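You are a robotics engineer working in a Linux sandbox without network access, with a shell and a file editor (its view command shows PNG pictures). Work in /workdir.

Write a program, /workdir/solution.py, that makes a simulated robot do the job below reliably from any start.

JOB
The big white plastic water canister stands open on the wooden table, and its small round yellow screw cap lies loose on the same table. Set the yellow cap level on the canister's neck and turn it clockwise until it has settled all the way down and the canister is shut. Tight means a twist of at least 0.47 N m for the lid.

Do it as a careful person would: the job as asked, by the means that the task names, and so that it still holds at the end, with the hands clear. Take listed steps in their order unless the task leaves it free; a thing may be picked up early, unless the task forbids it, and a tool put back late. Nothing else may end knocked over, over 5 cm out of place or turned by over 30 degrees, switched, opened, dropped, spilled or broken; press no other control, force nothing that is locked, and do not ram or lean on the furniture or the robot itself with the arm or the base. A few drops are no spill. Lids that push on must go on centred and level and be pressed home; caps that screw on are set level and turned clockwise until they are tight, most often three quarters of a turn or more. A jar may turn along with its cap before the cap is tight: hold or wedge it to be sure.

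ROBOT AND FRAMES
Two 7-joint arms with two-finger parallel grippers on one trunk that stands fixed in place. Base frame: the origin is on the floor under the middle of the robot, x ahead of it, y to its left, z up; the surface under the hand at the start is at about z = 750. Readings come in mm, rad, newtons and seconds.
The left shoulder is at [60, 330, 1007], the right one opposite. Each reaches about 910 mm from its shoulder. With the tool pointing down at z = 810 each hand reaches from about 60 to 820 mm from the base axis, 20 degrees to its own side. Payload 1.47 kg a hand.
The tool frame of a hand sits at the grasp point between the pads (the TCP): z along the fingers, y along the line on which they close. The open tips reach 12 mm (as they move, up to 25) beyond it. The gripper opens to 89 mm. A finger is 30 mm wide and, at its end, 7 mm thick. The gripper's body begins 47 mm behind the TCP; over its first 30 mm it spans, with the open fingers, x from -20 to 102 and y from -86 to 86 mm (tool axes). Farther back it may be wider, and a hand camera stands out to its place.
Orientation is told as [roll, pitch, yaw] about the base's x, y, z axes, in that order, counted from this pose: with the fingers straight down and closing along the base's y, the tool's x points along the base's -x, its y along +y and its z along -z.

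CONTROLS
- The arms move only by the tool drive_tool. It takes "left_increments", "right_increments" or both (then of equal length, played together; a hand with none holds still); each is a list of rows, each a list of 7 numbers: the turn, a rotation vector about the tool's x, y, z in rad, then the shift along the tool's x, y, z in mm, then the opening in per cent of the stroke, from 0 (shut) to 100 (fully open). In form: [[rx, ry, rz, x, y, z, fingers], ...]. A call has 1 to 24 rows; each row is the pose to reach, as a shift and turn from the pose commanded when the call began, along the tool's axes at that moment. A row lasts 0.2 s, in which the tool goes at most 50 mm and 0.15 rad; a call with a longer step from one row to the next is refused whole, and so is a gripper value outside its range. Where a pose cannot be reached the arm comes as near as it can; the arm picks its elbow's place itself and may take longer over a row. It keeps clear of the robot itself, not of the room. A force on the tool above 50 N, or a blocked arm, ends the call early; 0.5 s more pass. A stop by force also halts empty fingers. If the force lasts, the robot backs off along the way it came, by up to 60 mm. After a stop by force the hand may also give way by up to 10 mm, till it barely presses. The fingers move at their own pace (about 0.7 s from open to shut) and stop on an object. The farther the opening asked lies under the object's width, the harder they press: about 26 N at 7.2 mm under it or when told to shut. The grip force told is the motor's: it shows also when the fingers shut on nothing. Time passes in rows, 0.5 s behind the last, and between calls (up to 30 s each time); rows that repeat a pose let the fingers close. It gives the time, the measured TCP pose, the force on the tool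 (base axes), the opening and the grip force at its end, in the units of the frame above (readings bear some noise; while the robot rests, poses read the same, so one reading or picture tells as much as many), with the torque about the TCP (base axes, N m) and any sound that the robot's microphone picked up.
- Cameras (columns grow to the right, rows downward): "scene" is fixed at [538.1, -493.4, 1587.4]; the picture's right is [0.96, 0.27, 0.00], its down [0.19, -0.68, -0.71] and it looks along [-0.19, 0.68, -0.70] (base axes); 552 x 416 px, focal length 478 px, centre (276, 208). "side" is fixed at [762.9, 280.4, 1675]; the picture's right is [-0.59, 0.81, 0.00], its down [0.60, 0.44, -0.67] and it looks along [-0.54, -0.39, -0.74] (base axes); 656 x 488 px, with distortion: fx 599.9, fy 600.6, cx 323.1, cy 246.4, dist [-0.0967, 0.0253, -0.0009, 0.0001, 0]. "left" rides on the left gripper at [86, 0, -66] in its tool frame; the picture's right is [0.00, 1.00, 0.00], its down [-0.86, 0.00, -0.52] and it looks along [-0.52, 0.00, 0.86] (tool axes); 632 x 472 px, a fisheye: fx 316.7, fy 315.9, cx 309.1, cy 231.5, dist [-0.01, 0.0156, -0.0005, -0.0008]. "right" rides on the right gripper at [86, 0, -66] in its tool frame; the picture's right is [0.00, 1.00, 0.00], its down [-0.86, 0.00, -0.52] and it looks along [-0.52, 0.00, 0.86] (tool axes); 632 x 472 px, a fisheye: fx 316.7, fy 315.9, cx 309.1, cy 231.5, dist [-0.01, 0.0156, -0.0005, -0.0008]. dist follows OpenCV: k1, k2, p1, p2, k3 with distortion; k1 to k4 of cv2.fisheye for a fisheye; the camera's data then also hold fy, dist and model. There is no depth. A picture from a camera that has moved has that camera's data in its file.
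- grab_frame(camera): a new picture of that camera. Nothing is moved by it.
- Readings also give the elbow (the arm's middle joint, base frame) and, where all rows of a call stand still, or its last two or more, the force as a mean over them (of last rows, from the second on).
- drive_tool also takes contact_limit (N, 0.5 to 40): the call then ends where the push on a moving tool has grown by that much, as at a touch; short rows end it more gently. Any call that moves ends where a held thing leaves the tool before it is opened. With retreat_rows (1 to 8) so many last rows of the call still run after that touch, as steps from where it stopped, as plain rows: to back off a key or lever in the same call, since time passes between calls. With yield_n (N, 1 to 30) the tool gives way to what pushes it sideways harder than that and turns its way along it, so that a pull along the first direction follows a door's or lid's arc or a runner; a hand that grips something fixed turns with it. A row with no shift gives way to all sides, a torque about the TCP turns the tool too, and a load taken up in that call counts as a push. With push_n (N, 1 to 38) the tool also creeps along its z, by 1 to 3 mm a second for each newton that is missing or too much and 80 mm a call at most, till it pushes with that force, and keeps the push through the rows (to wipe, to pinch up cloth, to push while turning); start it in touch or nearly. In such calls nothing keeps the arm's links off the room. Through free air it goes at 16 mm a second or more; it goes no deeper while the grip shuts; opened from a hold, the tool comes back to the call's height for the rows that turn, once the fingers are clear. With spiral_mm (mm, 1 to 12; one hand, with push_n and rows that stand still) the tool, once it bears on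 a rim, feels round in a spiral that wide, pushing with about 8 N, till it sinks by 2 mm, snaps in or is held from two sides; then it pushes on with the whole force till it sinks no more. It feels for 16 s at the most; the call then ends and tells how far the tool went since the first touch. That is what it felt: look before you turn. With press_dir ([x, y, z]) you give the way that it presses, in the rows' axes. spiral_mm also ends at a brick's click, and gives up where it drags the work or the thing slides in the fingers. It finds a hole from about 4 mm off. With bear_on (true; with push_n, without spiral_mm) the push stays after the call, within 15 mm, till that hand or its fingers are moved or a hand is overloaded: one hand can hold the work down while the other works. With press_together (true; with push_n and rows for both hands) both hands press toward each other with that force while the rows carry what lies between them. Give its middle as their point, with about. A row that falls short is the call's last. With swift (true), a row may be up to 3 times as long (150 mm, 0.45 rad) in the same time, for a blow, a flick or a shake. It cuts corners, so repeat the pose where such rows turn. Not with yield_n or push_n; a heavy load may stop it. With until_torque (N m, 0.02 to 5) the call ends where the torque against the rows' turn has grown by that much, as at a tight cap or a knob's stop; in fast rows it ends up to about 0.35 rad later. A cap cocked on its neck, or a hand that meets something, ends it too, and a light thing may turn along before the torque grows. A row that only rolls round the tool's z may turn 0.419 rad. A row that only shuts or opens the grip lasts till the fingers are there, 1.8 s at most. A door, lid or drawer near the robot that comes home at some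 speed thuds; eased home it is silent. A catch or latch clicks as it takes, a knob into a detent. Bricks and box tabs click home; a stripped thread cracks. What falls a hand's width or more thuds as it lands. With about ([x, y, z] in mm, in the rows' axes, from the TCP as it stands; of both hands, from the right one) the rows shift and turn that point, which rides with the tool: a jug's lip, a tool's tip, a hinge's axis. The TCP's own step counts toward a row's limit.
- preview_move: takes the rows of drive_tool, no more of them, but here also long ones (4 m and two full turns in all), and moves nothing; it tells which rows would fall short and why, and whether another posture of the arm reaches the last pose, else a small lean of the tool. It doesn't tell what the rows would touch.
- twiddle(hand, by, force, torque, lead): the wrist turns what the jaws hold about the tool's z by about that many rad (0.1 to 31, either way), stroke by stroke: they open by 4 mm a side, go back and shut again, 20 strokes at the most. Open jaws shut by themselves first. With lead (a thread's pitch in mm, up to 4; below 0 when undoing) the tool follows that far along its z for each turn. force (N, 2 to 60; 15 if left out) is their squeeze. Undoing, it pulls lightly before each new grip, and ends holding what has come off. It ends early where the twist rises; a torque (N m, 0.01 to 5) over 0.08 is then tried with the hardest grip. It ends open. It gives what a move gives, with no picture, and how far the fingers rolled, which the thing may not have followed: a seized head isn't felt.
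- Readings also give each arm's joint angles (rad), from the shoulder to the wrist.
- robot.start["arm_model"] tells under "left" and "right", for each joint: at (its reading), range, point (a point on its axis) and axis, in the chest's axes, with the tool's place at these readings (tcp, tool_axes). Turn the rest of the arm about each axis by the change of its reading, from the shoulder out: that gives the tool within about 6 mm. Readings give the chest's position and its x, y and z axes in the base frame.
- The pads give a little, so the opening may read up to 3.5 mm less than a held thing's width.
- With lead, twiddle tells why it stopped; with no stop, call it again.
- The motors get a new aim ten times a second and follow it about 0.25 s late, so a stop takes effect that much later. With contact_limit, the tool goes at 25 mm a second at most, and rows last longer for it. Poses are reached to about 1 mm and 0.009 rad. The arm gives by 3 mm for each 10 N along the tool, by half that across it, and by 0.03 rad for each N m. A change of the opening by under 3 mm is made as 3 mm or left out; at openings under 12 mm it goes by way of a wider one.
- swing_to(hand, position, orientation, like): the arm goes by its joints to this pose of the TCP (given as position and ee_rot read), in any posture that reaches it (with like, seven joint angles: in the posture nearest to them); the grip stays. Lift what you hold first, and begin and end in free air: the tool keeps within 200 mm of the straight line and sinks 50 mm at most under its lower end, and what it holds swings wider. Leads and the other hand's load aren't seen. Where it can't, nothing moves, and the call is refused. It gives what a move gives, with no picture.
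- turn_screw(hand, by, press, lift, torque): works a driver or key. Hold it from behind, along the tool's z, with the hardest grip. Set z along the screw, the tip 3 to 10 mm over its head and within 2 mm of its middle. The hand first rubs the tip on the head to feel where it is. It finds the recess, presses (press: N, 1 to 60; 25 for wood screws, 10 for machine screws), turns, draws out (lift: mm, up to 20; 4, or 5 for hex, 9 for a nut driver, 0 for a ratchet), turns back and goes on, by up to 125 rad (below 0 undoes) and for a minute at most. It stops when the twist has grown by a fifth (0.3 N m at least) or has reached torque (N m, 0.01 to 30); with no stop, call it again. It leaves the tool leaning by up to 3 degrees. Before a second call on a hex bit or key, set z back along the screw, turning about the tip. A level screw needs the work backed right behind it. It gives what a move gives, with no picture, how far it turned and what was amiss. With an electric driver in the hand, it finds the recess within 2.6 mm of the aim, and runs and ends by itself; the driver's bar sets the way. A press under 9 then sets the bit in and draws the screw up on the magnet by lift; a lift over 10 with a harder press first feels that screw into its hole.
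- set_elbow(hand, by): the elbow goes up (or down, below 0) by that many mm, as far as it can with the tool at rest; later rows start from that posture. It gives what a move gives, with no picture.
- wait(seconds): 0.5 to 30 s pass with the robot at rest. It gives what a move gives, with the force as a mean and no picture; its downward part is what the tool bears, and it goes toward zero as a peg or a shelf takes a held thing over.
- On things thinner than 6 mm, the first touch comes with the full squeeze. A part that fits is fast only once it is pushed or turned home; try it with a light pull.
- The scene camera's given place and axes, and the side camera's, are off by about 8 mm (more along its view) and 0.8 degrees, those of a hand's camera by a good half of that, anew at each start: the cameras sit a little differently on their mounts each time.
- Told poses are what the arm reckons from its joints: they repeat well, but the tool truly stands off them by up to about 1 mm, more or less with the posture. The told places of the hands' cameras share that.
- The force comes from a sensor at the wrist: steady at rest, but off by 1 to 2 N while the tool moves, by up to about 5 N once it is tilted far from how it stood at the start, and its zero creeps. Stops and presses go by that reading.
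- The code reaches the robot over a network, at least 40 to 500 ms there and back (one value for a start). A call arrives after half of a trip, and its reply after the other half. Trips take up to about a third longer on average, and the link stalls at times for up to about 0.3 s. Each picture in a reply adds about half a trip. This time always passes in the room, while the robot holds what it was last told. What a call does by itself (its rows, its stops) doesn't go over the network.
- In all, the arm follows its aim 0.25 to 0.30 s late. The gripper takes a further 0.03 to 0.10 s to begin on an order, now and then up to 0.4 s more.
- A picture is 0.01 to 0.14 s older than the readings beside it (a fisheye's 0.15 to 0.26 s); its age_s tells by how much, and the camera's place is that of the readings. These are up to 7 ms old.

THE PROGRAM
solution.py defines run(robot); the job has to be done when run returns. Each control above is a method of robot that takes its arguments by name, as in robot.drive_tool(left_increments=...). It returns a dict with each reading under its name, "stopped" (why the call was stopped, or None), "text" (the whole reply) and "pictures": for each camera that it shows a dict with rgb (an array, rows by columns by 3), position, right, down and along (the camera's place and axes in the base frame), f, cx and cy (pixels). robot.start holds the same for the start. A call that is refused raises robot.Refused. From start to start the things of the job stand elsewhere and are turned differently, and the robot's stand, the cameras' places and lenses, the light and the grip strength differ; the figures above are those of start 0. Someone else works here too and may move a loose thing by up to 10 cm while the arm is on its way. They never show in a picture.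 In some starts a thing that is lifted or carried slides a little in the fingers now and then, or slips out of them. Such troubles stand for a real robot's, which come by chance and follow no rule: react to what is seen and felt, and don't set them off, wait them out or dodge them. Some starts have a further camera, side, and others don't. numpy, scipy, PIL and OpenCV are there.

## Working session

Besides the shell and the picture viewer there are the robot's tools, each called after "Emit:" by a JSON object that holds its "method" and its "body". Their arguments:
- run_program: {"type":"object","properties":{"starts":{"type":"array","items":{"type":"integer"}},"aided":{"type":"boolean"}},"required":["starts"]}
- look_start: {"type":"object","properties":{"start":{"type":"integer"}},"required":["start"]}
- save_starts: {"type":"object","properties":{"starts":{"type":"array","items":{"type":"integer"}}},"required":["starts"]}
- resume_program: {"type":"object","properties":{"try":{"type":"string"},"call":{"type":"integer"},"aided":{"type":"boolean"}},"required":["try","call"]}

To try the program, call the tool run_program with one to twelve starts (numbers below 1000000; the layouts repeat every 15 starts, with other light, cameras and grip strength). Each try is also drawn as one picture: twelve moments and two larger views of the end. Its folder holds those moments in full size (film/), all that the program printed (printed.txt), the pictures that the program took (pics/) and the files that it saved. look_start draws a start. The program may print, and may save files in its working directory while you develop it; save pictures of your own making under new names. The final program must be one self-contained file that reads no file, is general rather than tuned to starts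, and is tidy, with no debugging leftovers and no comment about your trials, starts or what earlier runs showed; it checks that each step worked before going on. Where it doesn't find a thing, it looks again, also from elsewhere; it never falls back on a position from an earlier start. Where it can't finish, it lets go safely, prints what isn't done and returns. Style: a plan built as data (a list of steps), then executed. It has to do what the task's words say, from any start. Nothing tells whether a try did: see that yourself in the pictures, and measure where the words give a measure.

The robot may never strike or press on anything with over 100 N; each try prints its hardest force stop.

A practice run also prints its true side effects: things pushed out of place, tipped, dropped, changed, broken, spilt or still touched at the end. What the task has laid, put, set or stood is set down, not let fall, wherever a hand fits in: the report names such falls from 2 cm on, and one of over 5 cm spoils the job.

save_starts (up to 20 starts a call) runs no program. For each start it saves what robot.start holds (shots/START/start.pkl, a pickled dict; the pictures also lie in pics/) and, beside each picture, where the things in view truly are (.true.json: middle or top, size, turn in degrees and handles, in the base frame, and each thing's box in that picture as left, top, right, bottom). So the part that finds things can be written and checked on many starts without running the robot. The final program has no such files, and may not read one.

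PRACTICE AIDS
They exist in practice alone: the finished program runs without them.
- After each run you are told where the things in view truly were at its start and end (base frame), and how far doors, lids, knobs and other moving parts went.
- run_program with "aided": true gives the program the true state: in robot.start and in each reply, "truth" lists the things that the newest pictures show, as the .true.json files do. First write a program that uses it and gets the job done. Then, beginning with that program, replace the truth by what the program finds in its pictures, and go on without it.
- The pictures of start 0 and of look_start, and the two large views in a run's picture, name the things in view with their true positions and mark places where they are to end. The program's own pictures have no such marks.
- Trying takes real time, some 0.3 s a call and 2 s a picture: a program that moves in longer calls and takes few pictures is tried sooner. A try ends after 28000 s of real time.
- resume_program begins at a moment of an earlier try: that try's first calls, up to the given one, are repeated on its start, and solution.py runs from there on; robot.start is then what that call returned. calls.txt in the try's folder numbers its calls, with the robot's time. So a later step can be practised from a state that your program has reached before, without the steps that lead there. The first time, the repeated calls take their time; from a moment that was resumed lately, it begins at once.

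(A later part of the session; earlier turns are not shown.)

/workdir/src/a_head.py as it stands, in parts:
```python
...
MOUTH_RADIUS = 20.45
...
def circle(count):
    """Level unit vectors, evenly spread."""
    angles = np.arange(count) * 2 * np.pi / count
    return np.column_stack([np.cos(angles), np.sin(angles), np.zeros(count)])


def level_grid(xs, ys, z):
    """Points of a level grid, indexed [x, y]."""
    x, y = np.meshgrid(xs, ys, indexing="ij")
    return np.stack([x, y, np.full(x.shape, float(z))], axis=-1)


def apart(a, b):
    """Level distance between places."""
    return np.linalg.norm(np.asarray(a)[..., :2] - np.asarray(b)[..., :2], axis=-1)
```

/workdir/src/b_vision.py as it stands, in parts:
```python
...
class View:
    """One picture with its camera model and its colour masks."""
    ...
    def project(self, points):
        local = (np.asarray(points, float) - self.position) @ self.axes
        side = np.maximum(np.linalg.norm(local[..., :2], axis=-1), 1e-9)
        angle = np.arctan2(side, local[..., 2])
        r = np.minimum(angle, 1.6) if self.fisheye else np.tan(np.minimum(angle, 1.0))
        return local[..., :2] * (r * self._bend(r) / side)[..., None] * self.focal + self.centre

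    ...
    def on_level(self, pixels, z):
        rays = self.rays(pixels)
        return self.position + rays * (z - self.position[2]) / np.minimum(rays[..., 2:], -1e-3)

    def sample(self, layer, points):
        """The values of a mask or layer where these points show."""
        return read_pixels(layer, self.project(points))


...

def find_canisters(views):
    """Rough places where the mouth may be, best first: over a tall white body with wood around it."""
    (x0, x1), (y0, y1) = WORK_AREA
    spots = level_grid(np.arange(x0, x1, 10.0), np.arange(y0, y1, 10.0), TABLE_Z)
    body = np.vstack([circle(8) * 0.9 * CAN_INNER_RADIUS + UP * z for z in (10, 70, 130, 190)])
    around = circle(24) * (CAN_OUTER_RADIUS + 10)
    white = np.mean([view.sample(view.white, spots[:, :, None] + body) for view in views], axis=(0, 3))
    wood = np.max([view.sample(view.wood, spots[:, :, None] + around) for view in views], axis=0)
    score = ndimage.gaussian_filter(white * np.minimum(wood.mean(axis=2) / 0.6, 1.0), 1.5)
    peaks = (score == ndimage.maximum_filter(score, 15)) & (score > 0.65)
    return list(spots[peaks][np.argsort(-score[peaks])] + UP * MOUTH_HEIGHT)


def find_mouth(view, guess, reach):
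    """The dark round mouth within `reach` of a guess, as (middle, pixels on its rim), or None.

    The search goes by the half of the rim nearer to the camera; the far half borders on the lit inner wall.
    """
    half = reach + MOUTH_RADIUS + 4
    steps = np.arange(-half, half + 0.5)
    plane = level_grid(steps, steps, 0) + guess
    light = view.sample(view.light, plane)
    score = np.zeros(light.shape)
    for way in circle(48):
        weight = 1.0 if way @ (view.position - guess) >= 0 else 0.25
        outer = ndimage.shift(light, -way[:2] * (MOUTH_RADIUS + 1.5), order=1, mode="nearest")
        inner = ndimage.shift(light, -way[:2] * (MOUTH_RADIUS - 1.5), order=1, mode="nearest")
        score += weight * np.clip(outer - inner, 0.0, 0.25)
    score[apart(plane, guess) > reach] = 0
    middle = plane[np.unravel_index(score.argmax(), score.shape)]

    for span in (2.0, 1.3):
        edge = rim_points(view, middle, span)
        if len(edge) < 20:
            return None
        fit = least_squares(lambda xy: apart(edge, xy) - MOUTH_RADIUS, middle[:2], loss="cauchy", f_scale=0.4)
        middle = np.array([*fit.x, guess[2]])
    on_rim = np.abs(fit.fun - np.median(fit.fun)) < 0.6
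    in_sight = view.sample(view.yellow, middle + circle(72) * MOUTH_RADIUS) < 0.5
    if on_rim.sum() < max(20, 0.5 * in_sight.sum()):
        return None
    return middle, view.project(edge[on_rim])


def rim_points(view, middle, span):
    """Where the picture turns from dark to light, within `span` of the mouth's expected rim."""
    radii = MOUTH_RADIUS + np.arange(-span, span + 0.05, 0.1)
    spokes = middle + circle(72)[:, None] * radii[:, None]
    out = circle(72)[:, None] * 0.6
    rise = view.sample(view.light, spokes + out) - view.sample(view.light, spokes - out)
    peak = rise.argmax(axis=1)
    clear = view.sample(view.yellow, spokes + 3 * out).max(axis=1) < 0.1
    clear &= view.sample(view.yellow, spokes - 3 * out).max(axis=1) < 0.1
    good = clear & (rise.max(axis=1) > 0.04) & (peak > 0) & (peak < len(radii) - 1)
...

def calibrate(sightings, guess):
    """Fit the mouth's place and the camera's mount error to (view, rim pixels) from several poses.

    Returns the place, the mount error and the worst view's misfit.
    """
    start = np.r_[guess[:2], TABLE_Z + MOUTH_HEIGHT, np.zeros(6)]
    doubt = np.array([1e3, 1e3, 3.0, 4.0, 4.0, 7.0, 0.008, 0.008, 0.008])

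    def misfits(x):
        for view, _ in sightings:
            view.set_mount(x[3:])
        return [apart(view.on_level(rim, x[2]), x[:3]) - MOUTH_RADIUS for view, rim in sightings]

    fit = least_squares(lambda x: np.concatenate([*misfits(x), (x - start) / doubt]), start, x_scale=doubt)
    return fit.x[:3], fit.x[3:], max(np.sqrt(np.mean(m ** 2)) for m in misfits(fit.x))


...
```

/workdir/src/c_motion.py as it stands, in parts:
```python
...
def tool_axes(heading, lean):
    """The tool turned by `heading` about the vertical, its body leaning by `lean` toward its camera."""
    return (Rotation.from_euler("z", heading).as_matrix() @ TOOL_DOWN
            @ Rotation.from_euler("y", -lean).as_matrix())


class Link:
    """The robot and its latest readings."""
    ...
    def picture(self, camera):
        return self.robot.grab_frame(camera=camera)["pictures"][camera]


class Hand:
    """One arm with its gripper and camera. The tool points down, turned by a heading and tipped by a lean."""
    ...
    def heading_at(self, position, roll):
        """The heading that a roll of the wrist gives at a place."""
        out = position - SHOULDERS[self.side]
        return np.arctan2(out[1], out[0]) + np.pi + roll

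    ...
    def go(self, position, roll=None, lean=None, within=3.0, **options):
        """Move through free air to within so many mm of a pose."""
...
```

Emit:
{"method": "run_program", "body": {"starts": [0,5]}}

```text
start 0: the program ran to its end; ended at 7 s after 6 calls; force stops 0; side effects: none; picture: runs/010_start0/film.png
truly, at the start (base frame, mm): deionised water jug middle [493.0, 84.0, 884.0], turned 61.0 degrees
truly, at the end (base frame, mm): deionised water jug middle [493.0, 84.0, 884.0], turned 61.0 degrees; lid middle [510.0, -120.0, 761.0], turned -90.0 degrees
  mouth view None
TROUBLE measure_mouth the mouth is not where the canister seemed to be : 88.9
right_finger_force: 0.1
right_joint angles: [0.709, 0.058, 0.222, 1.6, -0.33, 1.239, -2.206]
right_elbow: [104.0, -276.9, 1297.1]
right joints allow a turn about the tool's z of: [5.236, -0.873]
chest position: [0.2, 0.1, 1007.0]
chest axes: [[1.0, 0.0, 0.0], [0.0, 1.0, 0.0], [0.0, 0.0, 1.0]]

start 5: the program ran to its end; ended at 11 s after 8 calls; force stops 0; side effects: none; picture: runs/010_start5/film.png
truly, at the start (base frame, mm): deionised water jug middle [456.0, 142.0, 884.0], turned -180.0 degrees
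truly, at the end (base frame, mm): deionised water jug middle [456.0, 142.0, 884.0], turned -180.0 degrees; lid middle [460.0, 30.0, 761.0], turned -90.0 degrees; unlaced sneaker middle [681.0, 314.0, 814.0], turned 112.0 degrees; horsehair brush middle [748.0, 130.0, 771.0], turned -44.0 degrees; microfibre cloth middle [670.0, -47.0, 762.0], its own corners [[602.0, -101.0, 757.0], [682.0, 15.0, 768.0], [786.0, -24.0, 752.0], [646.0, 41.0, 768.0]], 44% lying open; shoe stacker middle [591.0, -195.0, 824.0], turned -92.0 degrees
  mouth view (array([ 453.9,  144.9, 1005.7]), 38)
  mouth view None
TROUBLE measure_mouth the mouth is not where the canister seemed to be 8
right_finger_force: 0.0
right_joint angles: [0.735, 0.553, 0.244, 1.026, -0.127, 1.573, -2.339]
right_elbow: [198.0, -188.0, 1229.1]
right joints allow a turn about the tool's z of: [5.585, -0.698]
chest position: [-0.1, -0.1, 1007.0]
chest axes: [[1.0, 0.0, 0.0], [0.0, 1.0, 0.0], [0.0, 0.0, 1.0]]
```

```bash
cd /workdir; cat > my/lib.py <<'E'
import pickle, json, time, glob, os, sys
exec(''.join(open(f'/workdir/src/{f}.py').read() for f in ('a_head','b_vision','c_motion','d_grasp')))
np.set_printoptions(precision=3,suppress=True,linewidth=200)
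def load(path):
    p=json.load(open(path[:-4]+'.json'));p['rgb']=cv2.imread(path)[:,:,::-1].copy();return p
def pics(run,cam='right'): return sorted(glob.glob(f'/workdir/runs/{run}/pics/*_{cam}.png'))
def sheet(ims,n=3,name='/workdir/my/z.png'):
    ims=list(ims)
    while len(ims)%n: ims.append(ims[0]*0)
    cv2.imwrite(name,np.vstack([np.hstack(ims[i:i+n]) for i in range(0,len(ims),n)]))
def rect(p,v,C,half=40,res=6):
    st=np.arange(-half,half,1/res);pl=level_grid(st,st,0)+C
    return np.dstack([v.sample(p['rgb'][...,k],pl) for k in(2,1,0)]).astype(np.uint8).copy()
E
cat > my/t8.py <<'E'
exec(open('my/lib.py').read())
ims=[]
for run,C in (('010_start0',[492,84,1005.7]),('010_start5',[455,143,1005.7])):
    for f in pics(run)[1:-1]:
        p=load(f);v=View(p);im=rect(p,v,np.array(C));cv2.circle(im,(240,240),int(20.45*6),(0,0,255),1);ims.append(im)
sh=pickle.load(open('runs/008_start5/shots.pkl','rb'))
for i in (0,2,5,7,8):
    p=sh[i];v=View(p);im=rect(p,v,np.array(C));cv2.circle(im,(240,240),int(20.45*6),(0,0,255),1);ims.append(im)
sheet(ims,4)
E
python3 my/t8.py
```

```text
(no output)
```

View /workdir/my/z.png

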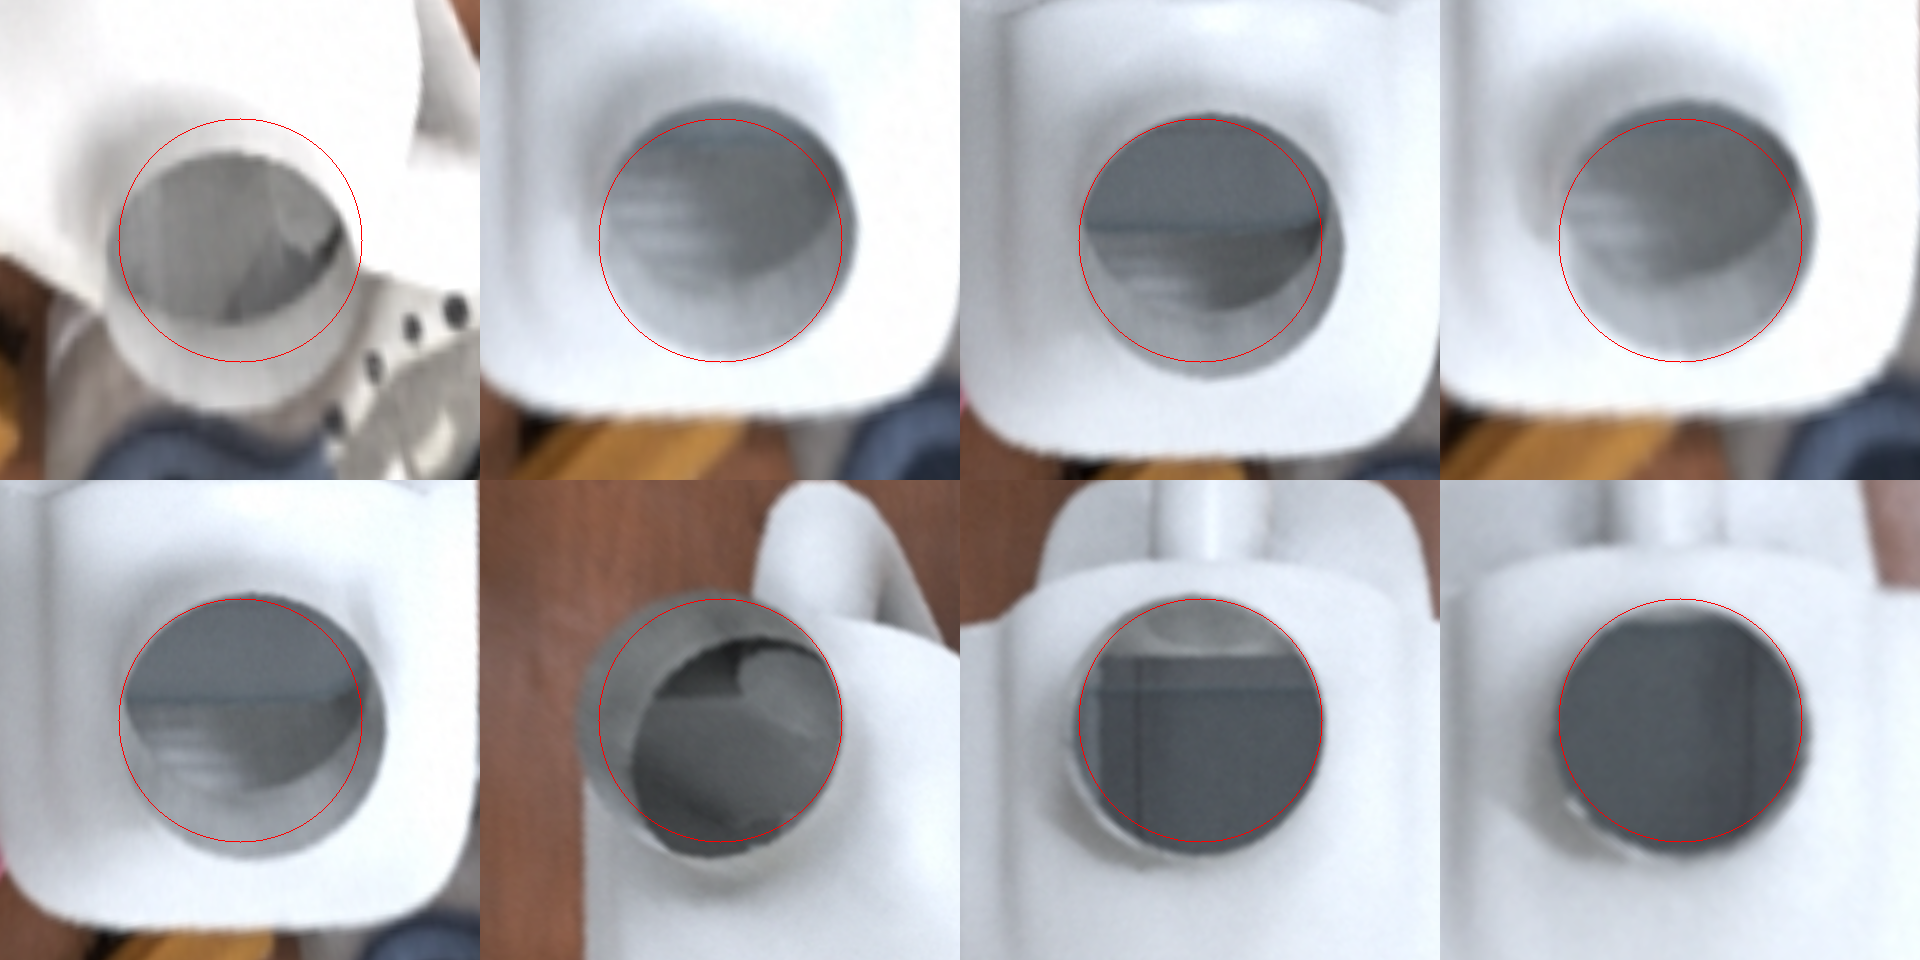

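```bash
cd /workdir; cat > my/p5.py <<'E'
def run(robot):
    link=Link(robot);R=Hand(link,'right');L=Hand(link,'left')
    C=np.array(robot.start['truth'][0]['centre']);C[2]=1005.7
    L.go(np.array([300,380,1250.]))
    for roll,lean,h in [(0,-0.5,130),(0,-0.5,60),(0,0,60),(1.6,0,60),(-1.6,0,60),(-1.2,-0.3,130)]:
        R.go(C-tool_axes(R.heading_at(C,roll),lean)[:,2]*h,roll,lean,within=50)
        link.picture('right')
    print(C)
E
cat src/a_head.py src/b_vision.py src/c_motion.py my/p5.py > solution.py
```

```text
(no output)
```

Emit:
{"method": "run_program", "body": {"starts": [16,17,18,19,21,22,23,24,25,26,27,29], "aided": true}}

```text
start 16: the program ran to its end; ended at 28 s after 14 calls; force stops 0; side effects: none; picture: runs/011_start16/film.png
truly, at the start (base frame, mm): deionised water jug middle [498.0, 49.0, 884.0], turned -94.0 degrees
truly, at the end (base frame, mm): deionised water jug middle [498.0, 49.0, 884.0], turned -94.0 degrees; lid middle [460.0, -120.0, 761.0], turned -90.0 degrees; unlaced sneaker middle [681.0, 164.0, 814.0], turned 112.0 degrees
[ 498.    49.  1005.7]

start 17: the program ran to its end; ended at 25 s after 14 calls; force stops 0; side effects: none; picture: runs/011_start17/film.png
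truly, at the start (base frame, mm): deionised water jug middle [514.0, 57.0, 884.0], turned -106.0 degrees
truly, at the end (base frame, mm): deionised water jug middle [514.0, 57.0, 884.0], turned -106.0 degrees; unlaced sneaker middle [731.0, 114.0, 814.0], turned 112.0 degrees; lid middle [510.0, -170.0, 761.0], turned -90.0 degrees
[ 514.    57.  1005.7]

start 18: the program ran to its end; ended at 27 s after 14 calls; force stops 0; side effects: none; picture: runs/011_start18/film.png
truly, at the start (base frame, mm): deionised water jug middle [496.0, 87.0, 884.0], turned 34.0 degrees
truly, at the end (base frame, mm): deionised water jug middle [496.0, 87.0, 884.0], turned 34.0 degrees; lid middle [510.0, -120.0, 761.0], turned -90.0 degrees; unlaced sneaker middle [731.0, 164.0, 814.0], turned 112.0 degrees
[ 496.    87.  1005.7]

start 19: the program ran to its end; ended at 24 s after 14 calls; force stops 0; side effects: none; picture: runs/011_start19/film.png
truly, at the start (base frame, mm): deionised water jug middle [510.0, 83.0, 884.0], turned 16.0 degrees
truly, at the end (base frame, mm): deionised water jug middle [510.0, 83.0, 884.0], turned 16.0 degrees; unlaced sneaker middle [731.0, 114.0, 814.0], turned 112.0 degrees
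[ 510.    83.  1005.7]

start 21: the program ran to its end; ended at 24 s after 14 calls; force stops 0; side effects: none; picture: runs/011_start21/film.png
truly, at the start (base frame, mm): deionised water jug middle [462.0, 130.0, 884.0], turned -92.0 degrees
truly, at the end (base frame, mm): deionised water jug middle [462.0, 130.0, 884.0], turned -92.0 degrees; lid middle [460.0, -70.0, 761.0], turned -90.0 degrees; unlaced sneaker middle [681.0, 214.0, 814.0], turned 112.0 degrees
[ 462.   130.  1005.7]

start 22: the program ran to its end; ended at 28 s after 14 calls; force stops 0; side effects: none; picture: runs/011_start22/film.png
truly, at the start (base frame, mm): deionised water jug middle [512.0, 95.0, 884.0], turned 143.0 degrees
truly, at the end (base frame, mm): deionised water jug middle [512.0, 95.0, 884.0], turned 143.0 degrees; lid middle [510.0, -70.0, 761.0], turned -90.0 degrees; unlaced sneaker middle [731.0, 214.0, 814.0], turned 112.0 degrees
[ 512.    95.  1005.7]

start 23: the program ran to its end; ended at 29 s after 14 calls; force stops 0; side effects: none; picture: runs/011_start23/film.png
truly, at the start (base frame, mm): deionised water jug middle [548.0, 56.0, 884.0], turned -94.0 degrees
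truly, at the end (base frame, mm): deionised water jug middle [548.0, 56.0, 884.0], turned -94.0 degrees; lid middle [560.0, -170.0, 761.0], turned -90.0 degrees; unlaced sneaker middle [781.0, 114.0, 814.0], turned 112.0 degrees
[ 548.    56.  1005.7]

start 24: the program ran to its end; ended at 26 s after 14 calls; force stops 0; side effects: none; picture: runs/011_start24/film.png
truly, at the start (base frame, mm): deionised water jug middle [562.0, 38.0, 884.0], turned -81.0 degrees
truly, at the end (base frame, mm): deionised water jug middle [562.0, 38.0, 884.0], turned -81.0 degrees; lid middle [560.0, -170.0, 761.0], turned -90.0 degrees; unlaced sneaker middle [781.0, 114.0, 814.0], turned 112.0 degrees
[ 562.    38.  1005.7]

start 25: the program ran to its end; ended at 30 s after 14 calls; force stops 0; side effects: none; picture: runs/011_start25/film.png
truly, at the start (base frame, mm): deionised water jug middle [464.0, 33.0, 884.0], turned 76.0 degrees
truly, at the end (base frame, mm): deionised water jug middle [464.0, 33.0, 884.0], turned 76.0 degrees; lid middle [460.0, -170.0, 761.0], turned -90.0 degrees; unlaced sneaker middle [681.0, 114.0, 814.0], turned 112.0 degrees
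[ 464.    33.  1005.7]

start 26: the program ran to its end; ended at 25 s after 14 calls; force stops 0; side effects: none; picture: runs/011_start26/film.png
truly, at the start (base frame, mm): deionised water jug middle [506.0, 68.0, 884.0], turned -91.0 degrees
truly, at the end (base frame, mm): deionised water jug middle [506.0, 68.0, 884.0], turned -91.0 degrees; unlaced sneaker middle [681.0, 164.0, 814.0], turned 112.0 degrees; lid middle [460.0, -120.0, 761.0], turned -90.0 degrees
[ 506.    68.  1005.7]

start 27: the program ran to its end; ended at 26 s after 14 calls; force stops 0; side effects: none; picture: runs/011_start27/film.png
truly, at the start (base frame, mm): deionised water jug middle [455.0, 36.0, 884.0], turned -37.0 degrees
truly, at the end (base frame, mm): deionised water jug middle [455.0, 36.0, 884.0], turned -37.0 degrees; lid middle [460.0, -170.0, 761.0], turned -90.0 degrees; unlaced sneaker middle [681.0, 114.0, 814.0], turned 112.0 degrees
[ 455.    36.  1005.7]

start 29: the program ran to its end; ended at 26 s after 14 calls; force stops 0; side effects: none; picture: runs/011_start29/film.png
truly, at the start (base frame, mm): deionised water jug middle [497.0, 108.0, 884.0], turned -58.0 degrees
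truly, at the end (base frame, mm): deionised water jug middle [497.0, 108.0, 884.0], turned -58.0 degrees; lid middle [510.0, -120.0, 761.0], turned -90.0 degrees; unlaced sneaker middle [731.0, 164.0, 814.0], turned 112.0 degrees
[ 497.   108.  1005.7]
```

```bash
cd /workdir; python3 - <<'E'
s=open('src/b_vision.py').read()
a=s.index("def find_mouth");b=s.index("def calibrate")
s=s[:a]+'''def find_mouth(view, guess, reach):
    """The dark round mouth within `reach` of a guess, as (middle, pixels on its rim), or None.

    The search goes mostly by the half of the rim nearer to the camera, which always turns from dark to light;
    the far half borders on the lit inner wall. The radius is left a little free for a camera off its mount.
    """
    half = int(reach + 1.15 * MOUTH_RADIUS + 3)
    plane = level_grid(np.arange(-half, half + 1), np.arange(-half, half + 1), 0) + guess
    light = view.sample(view.light, plane)
    near = RIM_WAYS @ (view.position - guess) >= 0

    def seen_at(offset):
        shift = np.array([[1.0, 0.0, -offset[1]], [0.0, 1.0, -offset[0]]])
        return cv2.warpAffine(light, shift, light.shape, borderMode=cv2.BORDER_REPLICATE)

    radii = MOUTH_RADIUS * np.arange(0.9, 1.13, 0.04)
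    score = np.zeros((len(radii), *light.shape))
    for layer, radius in zip(score, radii):
        for way, weight in zip(RIM_WAYS, np.where(near, 1.0, 0.25)):
            layer += weight * np.clip(seen_at(way * (radius + 1.0)) - seen_at(way * (radius - 1.0)), 0.0, 0.2)
    score[:, apart(plane, guess) > reach] = 0
    layer, row, column = np.unravel_index(score.argmax(), score.shape)

    ring = np.r_[plane[row, column, :2], radii[layer]]
    for _ in range(2):
        edge, sharp, in_sight = rim_points(view, np.r_[ring[:2], guess[2]], ring[2])
        if sharp.sum() < 16:
            return None
        trust = np.where(near, 1.0, 0.5)[sharp]
        ring = least_squares(lambda x: np.r_[trust * (apart(edge[sharp], x) - x[2]), 0.5 * (x[2] - radii[layer])],
                             ring, loss="cauchy", f_scale=0.25).x
    on_rim = sharp & (np.abs(apart(edge, ring) - ring[2]) < 0.5)
    if (on_rim & near).sum() < max(16, 0.7 * (in_sight & near).sum()):
        return None
    return np.r_[ring[:2], guess[2]], view.project(edge[on_rim])


def rim_points(view, middle, radius):
    """For each spoke of a ring: where the picture turns from dark to light, whether it does so sharply there,
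    and whether the cap leaves that spot in sight."""
    spokes = middle + RIM_WAYS[:, None] * (radius + np.arange(-1.5, 1.55, 0.1))[:, None]
    out = RIM_WAYS[:, None] * 0.6
    rise = view.sample(view.light, spokes + out) - view.sample(view.light, spokes - out)
    peak = rise.argmax(axis=1)
    in_sight = (view.sample(view.yellow, spokes + 3 * out) + view.sample(view.yellow, spokes - 3 * out)).max(axis=1) < 0.1
    sharp = in_sight & (rise.max(axis=1) > 0.03) & (peak > 0) & (peak < spokes.shape[1] - 1)
    return spokes[np.arange(len(spokes)), peak], sharp, in_sight


'''+s[b:]
s=s.replace('''def find_canisters(views):''','''RIM_WAYS = circle(72)


def find_canisters(views):''')
open('src/b_vision.py','w').write(s)
E
cat > my/t9.py <<'E'
exec(open('my/lib.py').read())
ims=[]
for d in sorted(glob.glob('runs/011_*')):
    run=d[5:];s=int(run.split('start')[1])
    C=np.array(json.load(open(f'shots/{s%15}/pics/000_right.true.json'))['things'][0]['centre']);C[2]=1005.7
    sg=[];o=[];t0=time.time()
    for f in pics(run)[1:]:
        p=load(f);v=View(p);r=find_mouth(v,C+[15,-20,0],50)
        im=rect(p,v,C,30,2.6)
        if r:
            sg.append((v,r[1]));o.append(len(r[1]))
            for e in v.on_level(r[1],C[2]): im[int((e[0]-C[0]+30)*2.6)%156,int((e[1]-C[1]+30)*2.6)%156]=(0,0,255)
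        else:o.append(None)
        ims.append(im)
    c,m,e=calibrate(sg,C)
    rad=[np.mean(apart(v.on_level(rim,c[2]),c)) for v,rim in sg]
    c2,m2,e2=calibrate(sg[:5],C)
    print(s,o,(c-C).round(1),(c2-C).round(1),m.round(3),round(e,2),np.round(rad,2),round(time.time()-t0,1))
sheet(ims,12)
E
python3 my/t9.py
```

```text
16 [61, 46, 50, 45, 69, 57] [ 1.5 -0.8 -0.9] [ 1.5 -0.6 -0.7] [-1.799  2.666 -0.235 -0.002  0.009  0.008] 0.63 [19.89 20.48 20.56 20.71 20.51 20.32] 0.8
17 [62, 57, 46, 39, 65, 53] [-1.7  1.5  0.7] [-1.6  1.6  0.6] [ 0.81  -1.561  3.233  0.003 -0.004 -0.003] 0.49 [20.02 20.47 20.61 20.62 20.5  20.35] 0.8
18 [54, 63, 68, 48, 64, 61] [-0.1 -1.   2. ] [-0.2 -0.9  2.2] [-0.762 -0.552 -0.938  0.004  0.002  0.003] 0.81 [20.43 19.67 20.68 20.72 20.69 20.43] 0.8
19 [50, None, 68, 44, 69, 63] [ 0.7  0.8 -0.1] [ 0.7  0.8 -0.1] [-1.14  -0.569  0.264  0.01   0.004  0.003] 0.3 [20.21 20.62 20.64 20.42 20.23] 0.8
21 [61, 48, 51, 39, 69, 52] [ 0.5 -1.5 -0.6] [ 0.5 -1.3 -0.6] [-1.117  0.383 -1.08   0.004  0.002  0.002] 0.7 [19.81 20.54 20.56 20.72 20.56 20.22] 0.8
22 [47, 52, 59, 48, 68, 67] [ 1.4 -0.1 -0.9] [ 1.4 -0.1 -0.8] [-0.237  3.269  8.415 -0.003  0.009  0.005] 0.46 [20.19 20.29 20.46 20.61 20.6  20.31] 0.8
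23 [62, 56, 51, 43, 64, 56] [-1.2 -0.5 -1. ] [-1.1 -0.4 -0.9] [-3.313  2.547  4.796  0.006  0.007  0.006] 0.65 [19.88 20.44 20.58 20.62 20.6  20.37] 0.8
24 [60, 52, 54, 50, 69, 52] [ 0.9  0.1 -1.4] [ 1.   0.2 -1.3] [-3.756  1.081 13.657  0.008  0.     0.001] 0.65 [19.89 20.54 20.54 20.62 20.55 20.31] 0.8
25 [64, 61, 66, 54, 55, 60] [-1.  -1.2  1.2] [-1.  -1.   1.4] [-0.45   3.467 -0.728  0.011 -0.003  0.   ] 0.76 [20.32 19.78 20.67 20.7  20.67 20.51] 0.8
26 [62, 52, 49, 46, 70, 53] [-0.8  0.5 -0.9] [-0.8  0.5 -0.8] [  2.37    1.52  -11.269   0.01    0.002  -0.   ] 0.53 [19.97 20.56 20.53 20.61 20.5  20.39] 0.8
27 [58, 54, 50, 46, 71, 59] [-1.   0.5  1.5] [-1.2  0.6  1.9] [-1.102  0.59  -1.865  0.014  0.007  0.007] 0.7 [20.14 19.84 20.67 20.78 20.76 20.26] 0.8
29 [49, 41, 48, 43, 68, 59] [1.1 0.5 1.3] [1.  0.5 1.5] [ 0.377  2.949 11.44   0.009  0.007  0.006] 0.89 [20.41 20.01 20.59 20.74 20.68 20.06] 0.8
```

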